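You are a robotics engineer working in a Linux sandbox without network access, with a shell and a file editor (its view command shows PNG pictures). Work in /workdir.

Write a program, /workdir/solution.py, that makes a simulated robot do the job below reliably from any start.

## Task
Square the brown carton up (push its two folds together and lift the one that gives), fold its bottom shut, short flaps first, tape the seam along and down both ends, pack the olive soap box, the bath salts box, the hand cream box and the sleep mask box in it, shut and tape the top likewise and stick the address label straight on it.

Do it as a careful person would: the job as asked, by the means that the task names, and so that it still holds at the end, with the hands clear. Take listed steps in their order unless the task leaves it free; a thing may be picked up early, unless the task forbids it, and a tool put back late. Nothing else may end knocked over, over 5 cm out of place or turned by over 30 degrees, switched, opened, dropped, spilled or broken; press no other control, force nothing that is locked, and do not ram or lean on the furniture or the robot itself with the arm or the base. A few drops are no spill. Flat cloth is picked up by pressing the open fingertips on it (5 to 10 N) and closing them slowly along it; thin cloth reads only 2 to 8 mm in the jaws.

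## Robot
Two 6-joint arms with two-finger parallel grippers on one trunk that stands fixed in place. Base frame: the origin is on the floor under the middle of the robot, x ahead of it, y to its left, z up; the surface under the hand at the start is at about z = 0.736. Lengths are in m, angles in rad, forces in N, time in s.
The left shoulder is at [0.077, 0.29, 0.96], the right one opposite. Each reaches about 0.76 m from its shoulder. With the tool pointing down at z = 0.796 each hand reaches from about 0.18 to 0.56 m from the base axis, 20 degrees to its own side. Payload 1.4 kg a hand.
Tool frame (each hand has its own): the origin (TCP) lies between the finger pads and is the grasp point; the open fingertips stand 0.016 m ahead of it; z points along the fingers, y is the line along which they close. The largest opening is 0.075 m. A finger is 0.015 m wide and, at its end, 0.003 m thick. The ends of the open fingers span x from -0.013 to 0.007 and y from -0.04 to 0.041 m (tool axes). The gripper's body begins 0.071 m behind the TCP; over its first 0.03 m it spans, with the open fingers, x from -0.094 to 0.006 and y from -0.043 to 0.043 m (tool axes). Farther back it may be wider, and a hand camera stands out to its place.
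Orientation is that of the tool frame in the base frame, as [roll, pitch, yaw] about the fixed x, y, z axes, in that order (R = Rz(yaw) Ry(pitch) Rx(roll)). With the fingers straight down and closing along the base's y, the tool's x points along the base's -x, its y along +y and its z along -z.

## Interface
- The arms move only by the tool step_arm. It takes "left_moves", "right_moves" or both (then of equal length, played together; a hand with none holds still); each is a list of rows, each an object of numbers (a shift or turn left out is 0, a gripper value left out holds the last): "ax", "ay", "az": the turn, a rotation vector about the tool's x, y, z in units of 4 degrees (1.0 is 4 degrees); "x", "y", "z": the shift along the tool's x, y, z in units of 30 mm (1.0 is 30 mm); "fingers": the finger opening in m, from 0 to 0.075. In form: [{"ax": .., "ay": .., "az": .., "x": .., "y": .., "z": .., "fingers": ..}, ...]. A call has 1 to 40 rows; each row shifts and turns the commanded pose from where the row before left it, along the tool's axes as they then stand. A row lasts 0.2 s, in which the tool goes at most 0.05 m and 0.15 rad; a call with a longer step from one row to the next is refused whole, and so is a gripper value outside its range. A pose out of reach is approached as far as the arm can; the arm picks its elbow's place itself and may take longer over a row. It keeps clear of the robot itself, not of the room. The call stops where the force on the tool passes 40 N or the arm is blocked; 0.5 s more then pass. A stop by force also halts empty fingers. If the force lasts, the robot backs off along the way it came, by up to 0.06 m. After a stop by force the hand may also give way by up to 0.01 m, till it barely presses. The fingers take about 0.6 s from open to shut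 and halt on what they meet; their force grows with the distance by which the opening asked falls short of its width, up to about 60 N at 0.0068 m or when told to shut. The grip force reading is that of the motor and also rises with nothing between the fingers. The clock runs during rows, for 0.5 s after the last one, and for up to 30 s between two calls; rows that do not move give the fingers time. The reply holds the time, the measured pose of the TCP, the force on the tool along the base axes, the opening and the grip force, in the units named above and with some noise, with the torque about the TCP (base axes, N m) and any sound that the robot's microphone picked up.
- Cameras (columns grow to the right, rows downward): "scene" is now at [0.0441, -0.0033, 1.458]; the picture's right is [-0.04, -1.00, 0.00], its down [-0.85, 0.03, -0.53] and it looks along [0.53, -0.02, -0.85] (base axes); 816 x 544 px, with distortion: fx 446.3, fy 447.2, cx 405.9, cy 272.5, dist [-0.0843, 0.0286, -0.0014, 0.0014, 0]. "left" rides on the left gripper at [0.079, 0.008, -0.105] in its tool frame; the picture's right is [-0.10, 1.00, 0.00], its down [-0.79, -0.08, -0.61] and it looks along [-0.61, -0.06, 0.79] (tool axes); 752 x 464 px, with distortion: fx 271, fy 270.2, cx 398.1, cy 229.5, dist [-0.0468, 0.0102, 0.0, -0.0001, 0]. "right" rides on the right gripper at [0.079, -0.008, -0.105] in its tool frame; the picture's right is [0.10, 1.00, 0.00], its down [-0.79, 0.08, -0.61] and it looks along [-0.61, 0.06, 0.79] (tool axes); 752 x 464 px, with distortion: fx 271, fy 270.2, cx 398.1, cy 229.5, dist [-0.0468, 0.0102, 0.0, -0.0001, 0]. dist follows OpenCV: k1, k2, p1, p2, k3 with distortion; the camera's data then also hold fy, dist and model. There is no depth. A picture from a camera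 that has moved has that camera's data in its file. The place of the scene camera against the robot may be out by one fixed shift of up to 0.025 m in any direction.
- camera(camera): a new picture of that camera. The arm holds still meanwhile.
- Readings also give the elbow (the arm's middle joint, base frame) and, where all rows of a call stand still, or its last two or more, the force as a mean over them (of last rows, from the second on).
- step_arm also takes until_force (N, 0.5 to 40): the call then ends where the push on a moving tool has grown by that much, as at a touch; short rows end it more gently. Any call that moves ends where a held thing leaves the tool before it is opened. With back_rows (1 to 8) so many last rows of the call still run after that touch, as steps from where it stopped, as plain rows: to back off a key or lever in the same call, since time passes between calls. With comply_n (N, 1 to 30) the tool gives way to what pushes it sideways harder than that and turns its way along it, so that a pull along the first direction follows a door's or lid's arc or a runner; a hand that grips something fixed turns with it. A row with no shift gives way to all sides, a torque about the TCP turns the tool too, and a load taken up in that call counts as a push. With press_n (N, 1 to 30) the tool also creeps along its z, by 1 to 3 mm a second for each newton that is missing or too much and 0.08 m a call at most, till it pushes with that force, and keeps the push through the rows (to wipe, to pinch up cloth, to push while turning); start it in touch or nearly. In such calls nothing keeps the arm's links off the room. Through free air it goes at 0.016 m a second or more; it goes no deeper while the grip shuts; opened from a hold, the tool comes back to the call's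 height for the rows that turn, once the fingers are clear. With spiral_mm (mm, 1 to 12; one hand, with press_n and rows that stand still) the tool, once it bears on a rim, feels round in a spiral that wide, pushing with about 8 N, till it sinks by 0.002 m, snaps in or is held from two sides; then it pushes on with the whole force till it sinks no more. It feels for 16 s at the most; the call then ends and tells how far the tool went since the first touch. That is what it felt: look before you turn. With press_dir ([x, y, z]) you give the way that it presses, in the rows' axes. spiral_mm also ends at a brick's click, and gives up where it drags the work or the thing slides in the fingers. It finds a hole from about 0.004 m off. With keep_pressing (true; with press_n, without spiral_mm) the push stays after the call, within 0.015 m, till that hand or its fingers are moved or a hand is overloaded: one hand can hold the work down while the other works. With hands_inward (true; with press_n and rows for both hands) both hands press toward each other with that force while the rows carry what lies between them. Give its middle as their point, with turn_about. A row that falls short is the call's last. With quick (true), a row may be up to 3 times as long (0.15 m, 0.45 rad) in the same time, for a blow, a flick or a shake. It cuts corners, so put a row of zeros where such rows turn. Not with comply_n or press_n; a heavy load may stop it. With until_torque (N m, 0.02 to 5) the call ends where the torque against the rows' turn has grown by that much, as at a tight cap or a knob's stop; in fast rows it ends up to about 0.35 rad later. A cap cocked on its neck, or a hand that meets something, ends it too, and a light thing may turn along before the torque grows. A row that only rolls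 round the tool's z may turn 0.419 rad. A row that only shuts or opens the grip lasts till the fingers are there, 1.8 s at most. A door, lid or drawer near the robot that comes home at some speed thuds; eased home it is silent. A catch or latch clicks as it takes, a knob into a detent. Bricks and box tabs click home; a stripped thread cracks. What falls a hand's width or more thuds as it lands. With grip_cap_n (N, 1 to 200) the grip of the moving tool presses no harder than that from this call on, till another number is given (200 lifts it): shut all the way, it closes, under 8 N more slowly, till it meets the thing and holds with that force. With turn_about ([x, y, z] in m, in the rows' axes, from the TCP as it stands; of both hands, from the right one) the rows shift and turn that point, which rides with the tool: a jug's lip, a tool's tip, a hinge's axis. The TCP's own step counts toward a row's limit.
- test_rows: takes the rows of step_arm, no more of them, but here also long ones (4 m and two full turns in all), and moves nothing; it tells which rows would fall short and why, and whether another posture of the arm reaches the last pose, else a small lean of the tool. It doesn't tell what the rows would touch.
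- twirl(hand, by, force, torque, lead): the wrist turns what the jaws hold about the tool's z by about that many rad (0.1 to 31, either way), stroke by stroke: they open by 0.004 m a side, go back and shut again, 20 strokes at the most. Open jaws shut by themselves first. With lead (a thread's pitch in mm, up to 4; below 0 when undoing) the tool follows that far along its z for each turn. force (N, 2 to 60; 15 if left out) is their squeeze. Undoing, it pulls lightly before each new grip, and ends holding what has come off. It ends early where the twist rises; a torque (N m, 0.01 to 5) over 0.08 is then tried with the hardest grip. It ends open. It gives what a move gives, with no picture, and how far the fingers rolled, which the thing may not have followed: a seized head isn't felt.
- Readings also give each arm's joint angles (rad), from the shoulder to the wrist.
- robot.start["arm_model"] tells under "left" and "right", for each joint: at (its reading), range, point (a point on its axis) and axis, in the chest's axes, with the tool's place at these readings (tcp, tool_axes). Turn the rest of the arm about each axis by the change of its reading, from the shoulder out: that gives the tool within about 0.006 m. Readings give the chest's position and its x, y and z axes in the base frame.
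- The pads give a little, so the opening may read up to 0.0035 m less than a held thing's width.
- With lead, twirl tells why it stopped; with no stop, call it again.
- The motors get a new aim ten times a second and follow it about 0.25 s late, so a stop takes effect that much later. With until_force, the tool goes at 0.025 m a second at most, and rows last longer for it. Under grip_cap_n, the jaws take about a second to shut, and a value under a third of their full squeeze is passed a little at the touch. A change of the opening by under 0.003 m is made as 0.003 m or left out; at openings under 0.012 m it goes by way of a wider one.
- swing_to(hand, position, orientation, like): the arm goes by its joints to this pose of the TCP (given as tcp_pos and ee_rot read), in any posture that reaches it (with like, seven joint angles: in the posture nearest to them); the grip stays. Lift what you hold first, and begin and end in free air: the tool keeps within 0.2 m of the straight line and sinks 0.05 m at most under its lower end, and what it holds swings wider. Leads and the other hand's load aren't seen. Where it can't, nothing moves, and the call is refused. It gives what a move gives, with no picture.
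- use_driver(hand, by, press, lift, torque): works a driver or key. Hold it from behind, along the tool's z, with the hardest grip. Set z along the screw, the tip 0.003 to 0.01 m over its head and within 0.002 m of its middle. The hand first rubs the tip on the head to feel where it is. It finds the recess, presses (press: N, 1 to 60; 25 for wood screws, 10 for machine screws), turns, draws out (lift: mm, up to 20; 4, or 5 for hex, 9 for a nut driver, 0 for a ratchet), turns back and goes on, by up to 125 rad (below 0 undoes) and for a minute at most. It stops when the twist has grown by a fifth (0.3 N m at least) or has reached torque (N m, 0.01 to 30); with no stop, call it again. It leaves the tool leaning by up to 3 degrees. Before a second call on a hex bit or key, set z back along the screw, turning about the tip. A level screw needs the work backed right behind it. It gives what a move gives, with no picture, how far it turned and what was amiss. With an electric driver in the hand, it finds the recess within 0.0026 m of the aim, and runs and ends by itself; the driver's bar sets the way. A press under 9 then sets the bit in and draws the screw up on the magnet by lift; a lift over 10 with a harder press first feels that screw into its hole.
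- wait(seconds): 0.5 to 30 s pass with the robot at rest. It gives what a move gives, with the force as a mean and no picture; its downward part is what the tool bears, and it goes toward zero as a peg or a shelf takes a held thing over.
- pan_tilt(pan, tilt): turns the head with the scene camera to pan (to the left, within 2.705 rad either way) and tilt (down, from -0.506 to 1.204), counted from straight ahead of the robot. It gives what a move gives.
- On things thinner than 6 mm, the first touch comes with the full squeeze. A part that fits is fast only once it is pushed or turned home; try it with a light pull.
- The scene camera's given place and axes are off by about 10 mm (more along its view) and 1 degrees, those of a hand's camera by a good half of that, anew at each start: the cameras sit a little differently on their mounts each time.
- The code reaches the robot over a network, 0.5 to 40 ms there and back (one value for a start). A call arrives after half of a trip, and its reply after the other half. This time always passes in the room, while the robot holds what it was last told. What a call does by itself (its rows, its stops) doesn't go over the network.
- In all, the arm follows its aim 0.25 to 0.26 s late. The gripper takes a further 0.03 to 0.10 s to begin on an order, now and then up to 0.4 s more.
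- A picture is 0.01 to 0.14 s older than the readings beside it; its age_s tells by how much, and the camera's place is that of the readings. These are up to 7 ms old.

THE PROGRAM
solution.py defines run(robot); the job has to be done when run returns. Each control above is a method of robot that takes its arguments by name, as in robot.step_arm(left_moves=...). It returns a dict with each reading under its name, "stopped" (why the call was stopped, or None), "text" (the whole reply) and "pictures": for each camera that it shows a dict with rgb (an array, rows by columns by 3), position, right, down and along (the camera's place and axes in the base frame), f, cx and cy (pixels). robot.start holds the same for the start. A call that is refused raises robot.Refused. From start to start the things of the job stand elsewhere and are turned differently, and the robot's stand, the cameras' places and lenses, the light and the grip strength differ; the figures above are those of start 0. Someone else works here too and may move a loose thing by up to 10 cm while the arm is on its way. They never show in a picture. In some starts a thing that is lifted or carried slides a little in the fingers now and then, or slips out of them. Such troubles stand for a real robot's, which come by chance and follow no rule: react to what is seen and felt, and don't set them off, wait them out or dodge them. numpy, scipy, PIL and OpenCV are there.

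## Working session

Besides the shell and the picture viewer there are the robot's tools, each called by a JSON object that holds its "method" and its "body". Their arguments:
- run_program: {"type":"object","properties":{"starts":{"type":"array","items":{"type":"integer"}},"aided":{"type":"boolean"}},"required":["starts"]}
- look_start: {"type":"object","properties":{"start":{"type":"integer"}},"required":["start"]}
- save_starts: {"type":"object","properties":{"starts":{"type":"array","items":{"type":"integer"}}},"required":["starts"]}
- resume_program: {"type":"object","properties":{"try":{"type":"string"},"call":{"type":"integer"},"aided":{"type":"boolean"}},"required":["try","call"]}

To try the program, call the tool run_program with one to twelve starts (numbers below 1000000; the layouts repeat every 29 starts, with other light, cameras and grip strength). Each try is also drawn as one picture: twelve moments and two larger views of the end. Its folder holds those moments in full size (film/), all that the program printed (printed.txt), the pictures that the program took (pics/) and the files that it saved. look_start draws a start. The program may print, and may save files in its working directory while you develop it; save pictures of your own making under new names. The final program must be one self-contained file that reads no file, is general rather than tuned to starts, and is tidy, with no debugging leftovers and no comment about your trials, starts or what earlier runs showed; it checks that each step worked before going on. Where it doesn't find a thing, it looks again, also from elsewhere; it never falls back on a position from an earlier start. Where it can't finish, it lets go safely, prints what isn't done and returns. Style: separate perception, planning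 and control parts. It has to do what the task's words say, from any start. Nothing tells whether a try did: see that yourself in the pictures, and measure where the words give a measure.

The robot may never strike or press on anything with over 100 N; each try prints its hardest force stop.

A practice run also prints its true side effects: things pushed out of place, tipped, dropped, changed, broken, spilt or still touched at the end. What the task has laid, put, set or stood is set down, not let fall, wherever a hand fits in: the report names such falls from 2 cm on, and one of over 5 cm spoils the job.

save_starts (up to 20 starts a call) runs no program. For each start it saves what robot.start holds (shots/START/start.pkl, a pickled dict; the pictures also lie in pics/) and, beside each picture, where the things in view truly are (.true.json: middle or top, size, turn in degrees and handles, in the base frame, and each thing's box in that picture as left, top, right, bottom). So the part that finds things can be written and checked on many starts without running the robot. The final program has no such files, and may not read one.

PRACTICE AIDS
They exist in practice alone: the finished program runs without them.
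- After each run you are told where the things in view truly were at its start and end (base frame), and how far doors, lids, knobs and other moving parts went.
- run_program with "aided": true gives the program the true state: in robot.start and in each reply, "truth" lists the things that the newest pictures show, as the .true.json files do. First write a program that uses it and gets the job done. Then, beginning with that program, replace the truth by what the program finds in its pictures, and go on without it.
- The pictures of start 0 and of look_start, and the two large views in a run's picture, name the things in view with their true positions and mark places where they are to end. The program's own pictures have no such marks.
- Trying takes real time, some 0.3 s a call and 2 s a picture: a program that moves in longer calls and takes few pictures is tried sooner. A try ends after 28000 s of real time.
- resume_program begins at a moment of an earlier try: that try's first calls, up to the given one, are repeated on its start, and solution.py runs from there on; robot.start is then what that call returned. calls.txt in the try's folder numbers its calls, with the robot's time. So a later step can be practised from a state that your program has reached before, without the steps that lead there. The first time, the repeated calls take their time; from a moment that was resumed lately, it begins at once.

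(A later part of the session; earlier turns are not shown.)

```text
truly, at the start (base frame, m): brown carton middle [0.454, -0.267, 0.741], turned -73.0 degrees; olive soap box middle [0.283, -0.107, 0.754], turned -57.0 degrees; brown carton inside top [0.411, -0.28, 0.822], turned -73.0 degrees; bath salts box middle [0.316, 0.075, 0.759], turned 162.0 degrees; hand cream box middle [0.431, -0.017, 0.754], turned -13.0 degrees; sleep mask box middle [0.479, 0.111, 0.752], turned -64.0 degrees; address label middle [0.566, -0.054, 0.814], turned -105.0 degrees; brown carton left bottom flap middle [0.361, -0.263, 0.747], turned to 0.0 degrees (shut 90.0, open 0.0); brown carton front bottom flap middle [0.366, -0.293, 0.741], turned to 0.0 degrees (shut 90.0, open 0.0); twine spool middle [0.44, 0.216, 0.784], turned -97.0 degrees; brown carton left wall middle [0.445, -0.238, 0.747], turned to 2.0 degrees (shut 90.0, open 0.0); brown carton back bottom flap middle [0.412, -0.446, 0.75], turned to 0.0 degrees (shut 90.0, open 0.0); brown carton left top flap middle [0.529, -0.213, 0.747], turned to 0.0 degrees (shut 90.0, open 0.0); brown carton back wall middle [0.5, -0.42, 0.75], turned to 178.0 degrees (shut 90.0, open 0.0); brown carton front top flap middle [0.541, -0.241, 0.741], turned to 0.0 degrees (shut 90.0, open 0.0); brown carton back top flap middle [0.587, -0.394, 0.75], turned to 0.0 degrees (shut 90.0, open 0.0)
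truly, at the end (base frame, m): brown carton middle [0.468, -0.239, 0.791], turned -84.0 degrees; address label middle [0.352, -0.25, 0.844], turned -174.0 degrees; brown carton right top flap middle [0.394, -0.319, 0.838], turned to 90.0 degrees (shut 90.0, open 0.0); brown carton right wall middle [0.399, -0.36, 0.791], turned to 89.5 degrees (shut 90.0, open 0.0); red tape gun middle [0.444, -0.619, 0.768], turned 3.0 degrees; brown carton back top flap middle [0.346, -0.253, 0.842], turned to 90.2 degrees (shut 90.0, open 0.0); brown carton front top flap middle [0.427, -0.243, 0.842], turned to 90.2 degrees (shut 90.0, open 0.0); brown carton back wall middle [0.305, -0.258, 0.791], turned to 90.5 degrees (shut 90.0, open 0.0); brown carton left top flap middle [0.379, -0.178, 0.838], turned to 90.0 degrees (shut 90.0, open 0.0); twine spool middle [0.44, 0.216, 0.784], turned -97.0 degrees; note pad middle [0.306, -0.846, 0.745], turned -105.0 degrees
truly, parts that move: brown carton left bottom flap turns from 90 (shut) to 0 (open) degrees: 0 at the start, -40.1 to 131.4 on the way, 89.7 at the end; brown carton front bottom flap turns from 90 (shut) to 0 (open) degrees: 0 at the start, -3.7 to 90.3 on the way, 90 at the end; brown carton left wall turns from 90 (shut) to 0 (open) degrees: 2 at the start, 2 to 135 on the way, 89.5 at the end; brown carton back bottom flap turns from 90 (shut) to 0 (open) degrees: 0 at the start, -1.7 to 90.3 on the way, 90 at the end; brown carton left top flap turns from 90 (shut) to 0 (open) degrees: 0 at the start, -1.3 to 129.6 on the way, 90 at the end; brown carton back wall turns from 90 (shut) to 0 (open) degrees: 178 at the start, 45 to 178 on the way, 90.5 at the end; brown carton front top flap turns from 90 (shut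) to 0 (open) degrees: 0 at the start, -0.6 to 90.3 on the way, 90.2 at the end; brown carton back top flap turns from 90 (shut) to 0 (open) degrees: 0 at the start, -2.7 to 90.3 on the way, 90.2 at the end
Trouble with squaring the carton up: the arms have no room for it.

start 105: the program ran to its end; ended at 1449 s after 827 calls; force stops 1, the hardest at 58 N; side effects: none; picture: runs/101_start105/film.png
truly, at the start (base frame, m): olive soap box middle [0.419, 0.041, 0.763], turned -90.0 degrees; brown carton inside top [0.478, -0.157, 0.831], turned -93.0 degrees; bath salts box middle [0.406, 0.131, 0.769], turned 37.0 degrees; hand cream box middle [0.534, 0.005, 0.763], turned 176.0 degrees; sleep mask box middle [0.633, 0.166, 0.761], turned 4.0 degrees; address label middle [0.649, 0.043, 0.822], turned -93.0 degrees; brown carton front bottom flap middle [0.431, -0.155, 0.749], turned to 0.0 degrees (shut 90.0, open 0.0); brown carton left bottom flap middle [0.437, -0.125, 0.756], turned to 0.0 degrees (shut 90.0, open 0.0); brown carton back bottom flap middle [0.422, -0.314, 0.758], turned to 0.0 degrees (shut 90.0, open 0.0); twine spool middle [0.529, 0.301, 0.793], turned -93.0 degrees; brown carton left wall middle [0.524, -0.13, 0.756], turned to 2.0 degrees (shut 90.0, open 0.0); brown carton back wall middle [0.514, -0.319, 0.758], turned to 178.0 degrees (shut 90.0, open 0.0); label feeder middle [0.675, 0.042, 0.785], turned -93.0 degrees; brown carton left top flap middle [0.612, -0.135, 0.756], turned to 0.0 degrees (shut 90.0, open 0.0); brown carton front top flap middle [0.614, -0.165, 0.749], turned to 0.0 degrees (shut 90.0, open 0.0); brown carton back top flap middle [0.605, -0.325, 0.758], turned to 0.0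 degrees (shut 90.0, open 0.0)
truly, at the end (base frame, m): brown carton middle [0.519, -0.128, 0.8], turned -54.0 degrees; address label middle [0.426, -0.196, 0.852], turned -143.0 degrees; red tape gun middle [0.522, -0.544, 0.776], turned 2.0 degrees; brown carton right top flap middle [0.495, -0.234, 0.846], turned to 89.9 degrees (shut 90.0, open 0.0); brown carton back top flap middle [0.42, -0.201, 0.85], turned to 90.2 degrees (shut 90.0, open 0.0); brown carton back wall middle [0.387, -0.225, 0.8], turned to 90.2 degrees (shut 90.0, open 0.0); brown carton right wall middle [0.518, -0.267, 0.8], turned to 89.8 degrees (shut 90.0, open 0.0); note pad middle [0.458, -0.767, 0.753], turned -101.0 degrees; brown carton front top flap middle [0.486, -0.152, 0.85], turned to 90.2 degrees (shut 90.0, open 0.0); brown carton left top flap middle [0.411, -0.119, 0.846], turned to 89.9 degrees (shut 90.0, open 0.0)
truly, parts that move: brown carton front bottom flap turns from 90 (shut) to 0 (open) degrees: 0 at the start, -3.5 to 90.3 on the way, 90 at the end; brown carton left bottom flap turns from 90 (shut) to 0 (open) degrees: 0 at the start, -37.1 to 132.6 on the way, 89.7 at the end; brown carton back bottom flap turns from 90 (shut) to 0 (open) degrees: 0 at the start, -1.4 to 90.3 on the way, 90 at the end; brown carton left wall turns from 90 (shut) to 0 (open) degrees: 2 at the start, 2 to 132.7 on the way, 89.8 at the end; brown carton back wall turns from 90 (shut) to 0 (open) degrees: 178 at the start, 47.3 to 178 on the way, 90.2 at the end; brown carton left top flap turns from 90 (shut) to 0 (open) degrees: 0 at the start, -0.6 to 128.9 on the way, 89.9 at the end; brown carton front top flap turns from 90 (shut) to 0 (open) degrees: 0 at the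 start, -2.1 to 90.3 on the way, 90.2 at the end; brown carton back top flap turns from 90 (shut) to 0 (open) degrees: 0 at the start, -3.1 to 90.3 on the way, 90.2 at the end
Trouble with packing the olive soap box: the olive soap box is not where it was.
Trouble with packing the sleep mask box: an arm was stopped: stopped in row 4 (right hand): the force on the tool passed its limit

start 106: the program ran to its end; ended at 1226 s after 692 calls; force stops 0; side effects: none; picture: runs/101_start106/film.png
truly, at the start (base frame, m): brown carton middle [0.496, -0.153, 0.743], turned -82.0 degrees; olive soap box middle [0.31, -0.01, 0.755], turned -136.0 degrees; brown carton inside top [0.452, -0.159, 0.825], turned -82.0 degrees; bath salts box middle [0.325, 0.211, 0.76], turned -165.0 degrees; hand cream box middle [0.438, 0.073, 0.755], turned 118.0 degrees; sleep mask box middle [0.469, 0.191, 0.754], turned 78.0 degrees; address label middle [0.565, 0.083, 0.817], turned -95.0 degrees; brown carton left bottom flap middle [0.406, -0.135, 0.75], turned to 0.0 degrees (shut 90.0, open 0.0); twine spool middle [0.414, 0.305, 0.782], turned -90.0 degrees; brown carton front bottom flap middle [0.406, -0.166, 0.743], turned to 0.0 degrees (shut 90.0, open 0.0); brown carton left wall middle [0.492, -0.123, 0.75], turned to 2.0 degrees (shut 90.0, open 0.0); brown carton back bottom flap middle [0.429, -0.324, 0.753], turned to 0.0 degrees (shut 90.0, open 0.0); brown carton back wall middle [0.519, -0.311, 0.753], turned to 178.0 degrees (shut 90.0, open 0.0); brown carton left top flap middle [0.579, -0.11, 0.75], turned to 0.0 degrees (shut 90.0, open 0.0); brown carton front top flap middle [0.587, -0.139, 0.743], turned to 0.0 degrees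 (shut 90.0, open 0.0); toilet roll middle [0.634, 0.296, 0.791], turned 90.0 degrees
truly, at the end (base frame, m): brown carton middle [0.48, -0.117, 0.794], turned -57.0 degrees; address label middle [0.386, -0.177, 0.846], turned -145.0 degrees; red tape gun middle [0.461, -0.537, 0.77], turned -1.0 degrees; brown carton right top flap middle [0.451, -0.223, 0.841], turned to 90.0 degrees (shut 90.0, open 0.0); brown carton right wall middle [0.474, -0.257, 0.794], turned to 89.2 degrees (shut 90.0, open 0.0); brown carton back top flap middle [0.378, -0.187, 0.844], turned to 90.2 degrees (shut 90.0, open 0.0); brown carton back wall middle [0.344, -0.209, 0.794], turned to 90.8 degrees (shut 90.0, open 0.0); note pad middle [0.407, -0.765, 0.747], turned -98.0 degrees; brown carton front top flap middle [0.446, -0.14, 0.844], turned to 90.2 degrees (shut 90.0, open 0.0)
truly, parts that move: brown carton left bottom flap turns from 90 (shut) to 0 (open) degrees: 0 at the start, -41 to 123.9 on the way, 89.7 at the end; brown carton front bottom flap turns from 90 (shut) to 0 (open) degrees: 0 at the start, -3.8 to 90.3 on the way, 90 at the end; brown carton left wall turns from 90 (shut) to 0 (open) degrees: 2 at the start, 2 to 134.9 on the way, 89.2 at the end; brown carton back bottom flap turns from 90 (shut) to 0 (open) degrees: 0 at the start, -2.4 to 90.3 on the way, 90 at the end; brown carton back wall turns from 90 (shut) to 0 (open) degrees: 178 at the start, 45.1 to 178 on the way, 90.8 at the end; brown carton left top flap turns from 90 (shut) to 0 (open) degrees: 0 at the start, -0.3 to 133.3 on the way, 90 at the end; brown carton front top flap turns from 90 (shut) to 0 (open) degrees: 0 at the start, 0 to 90.3 on the way, 90.2 at the end; brown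 carton back top flap turns from 90 (shut) to 0 (open) degrees: 0 at the start, -3.1 to 90.3 on the way, 90.2 at the end
Trouble with packing the bath salts box: the bath salts box is not where it was.

start 107: the program ran to its end; ended at 1329 s after 763 calls; force stops 0; side effects: none; picture: runs/101_start107/film.png
truly, at the start (base frame, m): brown carton middle [0.466, -0.139, 0.736], turned -92.0 degrees; olive soap box middle [0.479, 0.021, 0.749], turned 20.0 degrees; brown carton inside top [0.421, -0.137, 0.818], turned -92.0 degrees; bath salts box middle [0.316, 0.156, 0.754], turned -100.0 degrees; hand cream box middle [0.355, 0.241, 0.749], turned -4.0 degrees; sleep mask box middle [0.496, 0.174, 0.747], turned -123.0 degrees; address label middle [0.588, 0.067, 0.809], turned -92.0 degrees; brown carton left bottom flap middle [0.379, -0.106, 0.743], turned to 0.0 degrees (shut 90.0, open 0.0); brown carton front bottom flap middle [0.374, -0.136, 0.736], turned to 0.0 degrees (shut 90.0, open 0.0); brown carton left wall middle [0.467, -0.109, 0.743], turned to 2.0 degrees (shut 90.0, open 0.0); brown carton back bottom flap middle [0.369, -0.295, 0.745], turned to 0.0 degrees (shut 90.0, open 0.0); brown carton back wall middle [0.46, -0.299, 0.745], turned to 178.0 degrees (shut 90.0, open 0.0); twine spool middle [0.461, 0.322, 0.781], turned -92.0 degrees; brown carton left top flap middle [0.554, -0.112, 0.743], turned to 0.0 degrees (shut 90.0, open 0.0); brown carton front top flap middle [0.557, -0.142, 0.736], turned to 0.0 degrees (shut 90.0, open 0.0); brown carton back top flap middle [0.551, -0.302, 0.745], turned to 0.0 degrees (shut 90.0, open 0.0)
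truly, at the end (base frame, m): brown carton middle [0.504, -0.118, 0.787], turned -58.0 degrees; address label middle [0.41, -0.181, 0.839], turned -147.0 degrees; red tape gun middle [0.476, -0.524, 0.763], turned 3.0 degrees; brown carton right top flap middle [0.473, -0.223, 0.833], turned to 90.0 degrees (shut 90.0, open 0.0); brown carton back top flap middle [0.401, -0.185, 0.837], turned to 90.2 degrees (shut 90.0, open 0.0); note pad middle [0.415, -0.747, 0.74], turned -100.0 degrees; brown carton right wall middle [0.495, -0.257, 0.787], turned to 89.2 degrees (shut 90.0, open 0.0); brown carton back wall middle [0.366, -0.207, 0.787], turned to 90.8 degrees (shut 90.0, open 0.0); brown carton front top flap middle [0.469, -0.14, 0.837], turned to 90.2 degrees (shut 90.0, open 0.0)
truly, parts that move: brown carton left bottom flap turns from 90 (shut) to 0 (open) degrees: 0 at the start, -41.3 to 126.2 on the way, 89.7 at the end; brown carton front bottom flap turns from 90 (shut) to 0 (open) degrees: 0 at the start, -3.4 to 90.3 on the way, 90 at the end; brown carton left wall turns from 90 (shut) to 0 (open) degrees: 2 at the start, 2 to 134.1 on the way, 89.2 at the end; brown carton back bottom flap turns from 90 (shut) to 0 (open) degrees: 0 at the start, -1.5 to 90.3 on the way, 90 at the end; brown carton back wall turns from 90 (shut) to 0 (open) degrees: 178 at the start, 45.9 to 178 on the way, 90.8 at the end; brown carton left top flap turns from 90 (shut) to 0 (open) degrees: 0 at the start, -0.6 to 137.5 on the way, 90 at the end; brown carton front top flap turns from 90 (shut) to 0 (open) degrees: 0 at the start, -3.4 to 90.3 on the way, 90.2 at the end; brown carton back top flap turns from 90 (shut) to 0 (open) degrees: 0 at the start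, -3.7 to 90.3 on the way, 90.2 at the end
Trouble with packing the olive soap box: an arm was stopped: stopped in row 4 (left hand): the held thing left the tool; the comma

start 108: the program ran to its end; ended at 1238 s after 687 calls; force stops 0; side effects: none; picture: runs/101_start108/film.png
truly, at the start (base frame, m): olive soap box middle [0.58, 0.342, 0.748], turned 14.0 degrees; brown carton inside top [0.494, -0.031, 0.816], turned -110.0 degrees; bath salts box middle [0.526, 0.207, 0.753], turned -145.0 degrees; hand cream box middle [0.39, 0.181, 0.748], turned -176.0 degrees; sleep mask box middle [0.374, 0.308, 0.745], turned -165.0 degrees; address label middle [0.639, 0.233, 0.807], turned -103.0 degrees; brown carton back bottom flap middle [0.395, -0.165, 0.744], turned to 0.0 degrees (shut 90.0, open 0.0); twine spool middle [0.443, 0.446, 0.774], turned -85.0 degrees; brown carton front bottom flap middle [0.45, -0.015, 0.734], turned to 0.0 degrees (shut 90.0, open 0.0); brown carton right bottom flap middle [0.388, -0.195, 0.737], turned to -0.0 degrees (shut 90.0, open 0.0); brown carton left bottom flap middle [0.464, 0.012, 0.741], turned to 0.0 degrees (shut 90.0, open 0.0); brown carton back wall middle [0.481, -0.197, 0.744], turned to 178.0 degrees (shut 90.0, open 0.0); label feeder middle [0.665, 0.228, 0.77], turned -103.0 degrees; brown carton left wall middle [0.546, -0.018, 0.741], turned to 2.0 degrees (shut 90.0, open 0.0); toilet roll middle [0.663, 0.454, 0.784], turned 95.0 degrees; brown carton back top flap middle [0.567, -0.228, 0.744], turned to 0.0 degrees (shut 90.0, open 0.0)
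truly, at the end (base frame, m): brown carton middle [0.49, -0.134, 0.785], turned -63.0 degrees; address label middle [0.385, -0.189, 0.837], turned -151.0 degrees; brown carton right top flap middle [0.45, -0.235, 0.831], turned to 90.0 degrees (shut 90.0, open 0.0); note pad middle [0.52, -0.621, 0.738], turned -93.0 degrees; brown carton right wall middle [0.469, -0.271, 0.785], turned to 89.9 degrees (shut 90.0, open 0.0); brown carton back top flap middle [0.381, -0.19, 0.835], turned to 90.2 degrees (shut 90.0, open 0.0); brown carton back wall middle [0.345, -0.209, 0.785], turned to 90.1 degrees (shut 90.0, open 0.0); red tape gun middle [0.603, -0.393, 0.761], turned 27.0 degrees; brown carton front top flap middle [0.454, -0.153, 0.835], turned to 90.2 degrees (shut 90.0, open 0.0)
truly, parts that move: brown carton back bottom flap turns from 90 (shut) to 0 (open) degrees: 0 at the start, -1.4 to 90.3 on the way, 90 at the end; brown carton front bottom flap turns from 90 (shut) to 0 (open) degrees: 0 at the start, -3.1 to 90.3 on the way, 90 at the end; brown carton right bottom flap turns from 90 (shut) to 0 (open) degrees: -0 at the start, -5.5 to 134.1 on the way, 89.7 at the end; brown carton left bottom flap turns from 90 (shut) to 0 (open) degrees: 0 at the start, -37.6 to 129.1 on the way, 89.7 at the end; brown carton back wall turns from 90 (shut) to 0 (open) degrees: 178 at the start, 45.3 to 178 on the way, 90.1 at the end; brown carton left wall turns from 90 (shut) to 0 (open) degrees: 2 at the start, 2 to 134.7 on the way, 89.9 at the end; brown carton back top flap turns from 90 (shut) to 0 (open) degrees: 0 at the start, -2.3 to 90.3 on the way, 90.2 at the end; brown carton left top flap turns from 90 (shut) to 0 (open) degrees: 0 at the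 start, -0.9 to 135.6 on the way, 90 at the end

start 109: the program ran to its end; ended at 1266 s after 720 calls; force stops 0; side effects: none; picture: runs/101_start109/film.png
truly, at the start (base frame, m): brown carton middle [0.45, -0.094, 0.739], turned -75.0 degrees; olive soap box middle [0.315, 0.115, 0.753], turned 32.0 degrees; brown carton inside top [0.407, -0.105, 0.821], turned -75.0 degrees; bath salts box middle [0.292, 0.351, 0.759], turned -117.0 degrees; hand cream box middle [0.513, 0.104, 0.753], turned -115.0 degrees; sleep mask box middle [0.419, 0.294, 0.751], turned -97.0 degrees; address label middle [0.609, 0.174, 0.812], turned -98.0 degrees; brown carton left bottom flap middle [0.357, -0.087, 0.746], turned to 0.0 degrees (shut 90.0, open 0.0); twine spool middle [0.409, 0.414, 0.779], turned -87.0 degrees; brown carton front bottom flap middle [0.361, -0.117, 0.739], turned to 0.0 degrees (shut 90.0, open 0.0); brown carton left wall middle [0.442, -0.065, 0.746], turned to 2.0 degrees (shut 90.0, open 0.0); brown carton back bottom flap middle [0.402, -0.272, 0.749], turned to 0.0 degrees (shut 90.0, open 0.0); label feeder middle [0.634, 0.17, 0.775], turned -98.0 degrees; brown carton left top flap middle [0.527, -0.043, 0.746], turned to 0.0 degrees (shut 90.0, open 0.0); brown carton back wall middle [0.491, -0.249, 0.749], turned to 178.0 degrees (shut 90.0, open 0.0); brown carton front top flap middle [0.538, -0.071, 0.739], turned to 0.0 degrees (shut 90.0, open 0.0)
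truly, at the end (base frame, m): brown carton middle [0.491, -0.111, 0.79], turned -56.0 degrees; address label middle [0.397, -0.175, 0.842], turned -144.0 degrees; note pad middle [0.449, -0.655, 0.743], turned -95.0 degrees; brown carton right top flap middle [0.463, -0.216, 0.836], turned to 90.0 degrees (shut 90.0, open 0.0); red tape gun middle [0.55, -0.4, 0.766], turned 1.0 degrees; brown carton right wall middle [0.485, -0.25, 0.79], turned to 89.2 degrees (shut 90.0, open 0.0); brown carton back top flap middle [0.39, -0.18, 0.84], turned to 90.2 degrees (shut 90.0, open 0.0); brown carton back wall middle [0.356, -0.203, 0.79], turned to 90.8 degrees (shut 90.0, open 0.0); brown carton front top flap middle [0.457, -0.133, 0.84], turned to 90.2 degrees (shut 90.0, open 0.0); toilet roll middle [0.679, -0.654, 0.787], turned -57.0 degrees
truly, parts that move: brown carton left bottom flap turns from 90 (shut) to 0 (open) degrees: 0 at the start, -39.1 to 131.7 on the way, 89.7 at the end; brown carton front bottom flap turns from 90 (shut) to 0 (open) degrees: 0 at the start, -3.5 to 90.3 on the way, 90 at the end; brown carton left wall turns from 90 (shut) to 0 (open) degrees: 2 at the start, 2 to 130.6 on the way, 89.2 at the end; brown carton back bottom flap turns from 90 (shut) to 0 (open) degrees: 0 at the start, -1.4 to 90.3 on the way, 90 at the end; brown carton left top flap turns from 90 (shut) to 0 (open) degrees: 0 at the start, -1.4 to 130.6 on the way, 90 at the end; brown carton back wall turns from 90 (shut) to 0 (open) degrees: 178 at the start, 49.4 to 178 on the way, 90.8 at the end; brown carton front top flap turns from 90 (shut) to 0 (open) degrees: 0 at the start, -4.3 to 90.3 on the way, 90.2 at the end; brown carton back top flap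 turns from 90 (shut) to 0 (open) degrees: 0 at the start, -3.1 to 90.3 on the way, 90.2 at the end
Trouble with packing the bath salts box: an arm was stopped: stopped in row 3 (left hand): the held thing left the tool; the comma

start 110: the program ran to its end; ended at 1290 s after 691 calls; force stops 0; side effects: none; picture: runs/101_start110/film.png
truly, at the start (base frame, m): brown carton middle [0.419, -0.157, 0.746], turned -96.0 degrees; olive soap box middle [0.577, 0.234, 0.76], turned -174.0 degrees; brown carton inside top [0.374, -0.152, 0.828], turned -96.0 degrees; bath salts box middle [0.369, 0.178, 0.765], turned -139.0 degrees; hand cream box middle [0.48, 0.078, 0.76], turned -77.0 degrees; sleep mask box middle [0.472, 0.208, 0.758], turned -81.0 degrees; address label middle [0.614, 0.079, 0.819], turned -89.0 degrees; brown carton left bottom flap middle [0.335, -0.117, 0.753], turned to 0.0 degrees (shut 90.0, open 0.0); brown carton front bottom flap middle [0.328, -0.147, 0.746], turned to 0.0 degrees (shut 90.0, open 0.0); brown carton left wall middle [0.422, -0.127, 0.753], turned to 2.0 degrees (shut 90.0, open 0.0); brown carton left top flap middle [0.509, -0.136, 0.753], turned to 0.0 degrees (shut 90.0, open 0.0); brown carton back bottom flap middle [0.31, -0.305, 0.756], turned to 0.0 degrees (shut 90.0, open 0.0); brown carton front top flap middle [0.509, -0.167, 0.746], turned to 0.0 degrees (shut 90.0, open 0.0); brown carton back wall middle [0.401, -0.316, 0.756], turned to 178.0 degrees (shut 90.0, open 0.0); twine spool middle [0.484, 0.338, 0.788], turned -92.0 degrees; brown carton back top flap middle [0.492, -0.326, 0.756], turned to 0.0 degrees (shut 90.0, open 0.0)
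truly, at the end (base frame, m): brown carton middle [0.489, -0.113, 0.797], turned -57.0 degrees; address label middle [0.395, -0.177, 0.849], turned -146.0 degrees; red tape gun middle [0.539, -0.457, 0.773], turned -3.0 degrees; brown carton right top flap middle [0.46, -0.218, 0.843], turned to 90.0 degrees (shut 90.0, open 0.0); note pad middle [0.431, -0.731, 0.75], turned -100.0 degrees; brown carton back top flap middle [0.388, -0.182, 0.847], turned to 90.2 degrees (shut 90.0, open 0.0); brown carton right wall middle [0.482, -0.252, 0.797], turned to 89.1 degrees (shut 90.0, open 0.0); brown carton back wall middle [0.353, -0.204, 0.797], turned to 90.9 degrees (shut 90.0, open 0.0); brown carton front top flap middle [0.455, -0.135, 0.847], turned to 90.2 degrees (shut 90.0, open 0.0)
truly, parts that move: brown carton left bottom flap turns from 90 (shut) to 0 (open) degrees: 0 at the start, -40.2 to 128.8 on the way, 89.7 at the end; brown carton front bottom flap turns from 90 (shut) to 0 (open) degrees: 0 at the start, -4.7 to 90.3 on the way, 90 at the end; brown carton left wall turns from 90 (shut) to 0 (open) degrees: 2 at the start, 2 to 130.5 on the way, 89.1 at the end; brown carton left top flap turns from 90 (shut) to 0 (open) degrees: 0 at the start, -4 to 129.5 on the way, 90 at the end; brown carton back bottom flap turns from 90 (shut) to 0 (open) degrees: 0 at the start, -3.4 to 90.2 on the way, 90 at the end; brown carton front top flap turns from 90 (shut) to 0 (open) degrees: 0 at the start, -3.4 to 90.3 on the way, 90.2 at the end; brown carton back wall turns from 90 (shut) to 0 (open) degrees: 178 at the start, 49.5 to 178 on the way, 90.9 at the end; brown carton back top flap turns from 90 (shut) to 0 (open) degrees: 0 at the start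, -3.7 to 90.3 on the way, 90.2 at the end

start 111: the program ran to its end; ended at 1520 s after 852 calls; force stops 0; side effects: none; picture: runs/101_start111/film.png
truly, at the start (base frame, m): brown carton middle [0.478, -0.053, 0.74], turned -90.0 degrees; olive soap box middle [0.36, 0.19, 0.752], turned -108.0 degrees; brown carton inside top [0.433, -0.053, 0.821], turned -90.0 degrees; bath salts box middle [0.41, 0.337, 0.757], turned -178.0 degrees; hand cream box middle [0.483, 0.135, 0.752], turned -180.0 degrees; sleep mask box middle [0.51, 0.289, 0.75], turned -109.0 degrees; address label middle [0.593, 0.156, 0.813], turned -90.0 degrees; twine spool middle [0.459, 0.407, 0.784], turned -90.0 degrees; brown carton left bottom flap middle [0.39, -0.023, 0.746], turned to 0.0 degrees (shut 90.0, open 0.0); brown carton front bottom flap middle [0.386, -0.053, 0.74], turned to 0.0 degrees (shut 90.0, open 0.0); brown carton back bottom flap middle [0.386, -0.213, 0.749], turned to 0.0 degrees (shut 90.0, open 0.0); label feeder middle [0.619, 0.156, 0.775], turned -90.0 degrees; brown carton left wall middle [0.478, -0.023, 0.746], turned to 2.0 degrees (shut 90.0, open 0.0); brown carton back wall middle [0.477, -0.213, 0.749], turned to 178.0 degrees (shut 90.0, open 0.0); brown carton left top flap middle [0.565, -0.024, 0.746], turned to 0.0 degrees (shut 90.0, open 0.0); toilet roll middle [0.679, 0.396, 0.786], turned 90.0 degrees
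truly, at the end (base frame, m): brown carton middle [0.474, -0.116, 0.79], turned -59.0 degrees; address label middle [0.367, -0.172, 0.843], turned -150.0 degrees; red tape gun middle [0.501, -0.436, 0.767], turned 5.0 degrees; brown carton right top flap middle [0.44, -0.22, 0.837], turned to 90.0 degrees (shut 90.0, open 0.0); note pad middle [0.446, -0.663, 0.744], turned -98.0 degrees; brown carton right wall middle [0.462, -0.255, 0.79], turned to 89.4 degrees (shut 90.0, open 0.0); brown carton back top flap middle [0.369, -0.181, 0.841], turned to 90.2 degrees (shut 90.0, open 0.0); brown carton back wall middle [0.334, -0.202, 0.79], turned to 90.6 degrees (shut 90.0, open 0.0); brown carton front top flap middle [0.439, -0.137, 0.841], turned to 90.2 degrees (shut 90.0, open 0.0); brown carton left top flap middle [0.367, -0.098, 0.837], turned to 90.0 degrees (shut 90.0, open 0.0)
truly, parts that move: brown carton left bottom flap turns from 90 (shut) to 0 (open) degrees: 0 at the start, -37.3 to 129.6 on the way, 89.7 at the end; brown carton front bottom flap turns from 90 (shut) to 0 (open) degrees: 0 at the start, -3.6 to 90.3 on the way, 90 at the end; brown carton back bottom flap turns from 90 (shut) to 0 (open) degrees: 0 at the start, -1.4 to 90.3 on the way, 90 at the end; brown carton left wall turns from 90 (shut) to 0 (open) degrees: 2 at the start, 2 to 132 on the way, 89.4 at the end; brown carton back wall turns from 90 (shut) to 0 (open) degrees: 178 at the start, 48 to 178 on the way, 90.6 at the end; brown carton left top flap turns from 90 (shut) to 0 (open) degrees: 0 at the start, -0.2 to 129 on the way, 90 at the end; brown carton front top flap turns from 90 (shut) to 0 (open) degrees: 0 at the start, -0.1 to 90.3 on the way, 90.2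 at the end; brown carton back top flap turns from 90 (shut) to 0 (open) degrees: 0 at the start, -2.9 to 90.3 on the way, 90.2 at the end
Trouble with turning the carton over: the right hand has slipped or is caught.
Trouble with turning the carton over: the right hand has slipped or is caught.
Trouble with turning the carton over: the right hand has slipped or is caught.

start 112: the program ran to its end; ended at 1354 s after 751 calls; force stops 0; side effects: none; picture: runs/101_start112/film.png
truly, at the start (base frame, m): brown carton middle [0.487, -0.22, 0.74], turned -94.0 degrees; olive soap box middle [0.563, 0.197, 0.753], turned 105.0 degrees; brown carton inside top [0.443, -0.217, 0.822], turned -94.0 degrees; bath salts box middle [0.373, 0.178, 0.757], turned 139.0 degrees; hand cream box middle [0.371, -0.016, 0.753], turned 111.0 degrees; sleep mask box middle [0.491, 0.033, 0.751], turned -90.0 degrees; address label middle [0.591, 0.002, 0.814], turned -100.0 degrees; brown carton left bottom flap middle [0.402, -0.184, 0.747], turned to 0.0 degrees (shut 90.0, open 0.0); brown carton front bottom flap middle [0.396, -0.214, 0.74], turned to 0.0 degrees (shut 90.0, open 0.0); brown carton back bottom flap middle [0.386, -0.374, 0.75], turned to 0.0 degrees (shut 90.0, open 0.0); brown carton left wall middle [0.489, -0.19, 0.747], turned to 2.0 degrees (shut 90.0, open 0.0); twine spool middle [0.478, 0.277, 0.783], turned -93.0 degrees; brown carton back wall middle [0.477, -0.379, 0.75], turned to 178.0 degrees (shut 90.0, open 0.0); brown carton left top flap middle [0.576, -0.195, 0.747], turned to 0.0 degrees (shut 90.0, open 0.0); brown carton front top flap middle [0.578, -0.226, 0.74], turned to 0.0 degrees (shut 90.0,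 open 0.0); brown carton back top flap middle [0.568, -0.385, 0.75], turned to 0.0 degrees (shut 90.0, open 0.0)
truly, at the end (base frame, m): brown carton middle [0.519, -0.19, 0.791], turned -75.0 degrees; address label middle [0.409, -0.218, 0.843], turned -164.0 degrees; brown carton right top flap middle [0.458, -0.281, 0.838], turned to 90.0 degrees (shut 90.0, open 0.0); red tape gun middle [0.49, -0.586, 0.768], turned -10.0 degrees; brown carton right wall middle [0.469, -0.32, 0.791], turned to 89.1 degrees (shut 90.0, open 0.0); brown carton back top flap middle [0.401, -0.224, 0.841], turned to 90.3 degrees (shut 90.0, open 0.0); brown carton back wall middle [0.361, -0.234, 0.791], turned to 90.9 degrees (shut 90.0, open 0.0); brown carton front top flap middle [0.48, -0.201, 0.841], turned to 90.2 degrees (shut 90.0, open 0.0); note pad middle [0.405, -0.791, 0.745], turned -101.0 degrees; brown carton left top flap middle [0.422, -0.143, 0.838], turned to 90.0 degrees (shut 90.0, open 0.0)
truly, parts that move: brown carton left bottom flap turns from 90 (shut) to 0 (open) degrees: 0 at the start, -38.2 to 131 on the way, 89.7 at the end; brown carton front bottom flap turns from 90 (shut) to 0 (open) degrees: 0 at the start, -2.8 to 90.3 on the way, 90 at the end; brown carton back bottom flap turns from 90 (shut) to 0 (open) degrees: 0 at the start, -1.6 to 90.3 on the way, 90 at the end; brown carton left wall turns from 90 (shut) to 0 (open) degrees: 2 at the start, 2 to 131.5 on the way, 89.1 at the end; brown carton back wall turns from 90 (shut) to 0 (open) degrees: 178 at the start, 48.5 to 178 on the way, 90.9 at the end; brown carton left top flap turns from 90 (shut) to 0 (open) degrees: 0 at the start, -4.3 to 127.9 on the way, 90 at the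 end; brown carton front top flap turns from 90 (shut) to 0 (open) degrees: 0 at the start, -3.1 to 90.3 on the way, 90.2 at the end; brown carton back top flap turns from 90 (shut) to 0 (open) degrees: 0 at the start, -2.1 to 90.3 on the way, 90.3 at the end
Trouble with packing the hand cream box: an arm was stopped: stopped in row 4 (left hand): the held thing left the tool; the comma
```

```bash
cd /workdir && cp -r src keep/src_101 && ls keep src dev && wc -l src/*
```

```text
dev:
__pycache__
aid.py
build.py
bx.py
collect.py
data.py
dev.py
dry.py
feas.py
flatfit.py
gd.py
ident.py
lib.py
lint.py
mk.sh
sub.py
tk.py
tr.sh
v.py
view.py
vis.py
wmap.py

keep:
solution_095.py
src_096
src_098
src_101

src:
00_base.py
05_things.py
10_control.py
20_pictures.py
30_calib.py
35_outlines.py
40_carton.py
45_senses.py
50_plan.py
55_rehearse.py
60_moves.py
70_perform.py
80_job.py
   321 src/00_base.py
   145 src/05_things.py
   250 src/10_control.py
   159 src/20_pictures.py
   147 src/30_calib.py
   193 src/35_outlines.py
   187 src/40_carton.py
    90 src/45_senses.py
   126 src/50_plan.py
   194 src/55_rehearse.py
   822 src/60_moves.py
   100 src/70_perform.py
   378 src/80_job.py
  3112 total
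```

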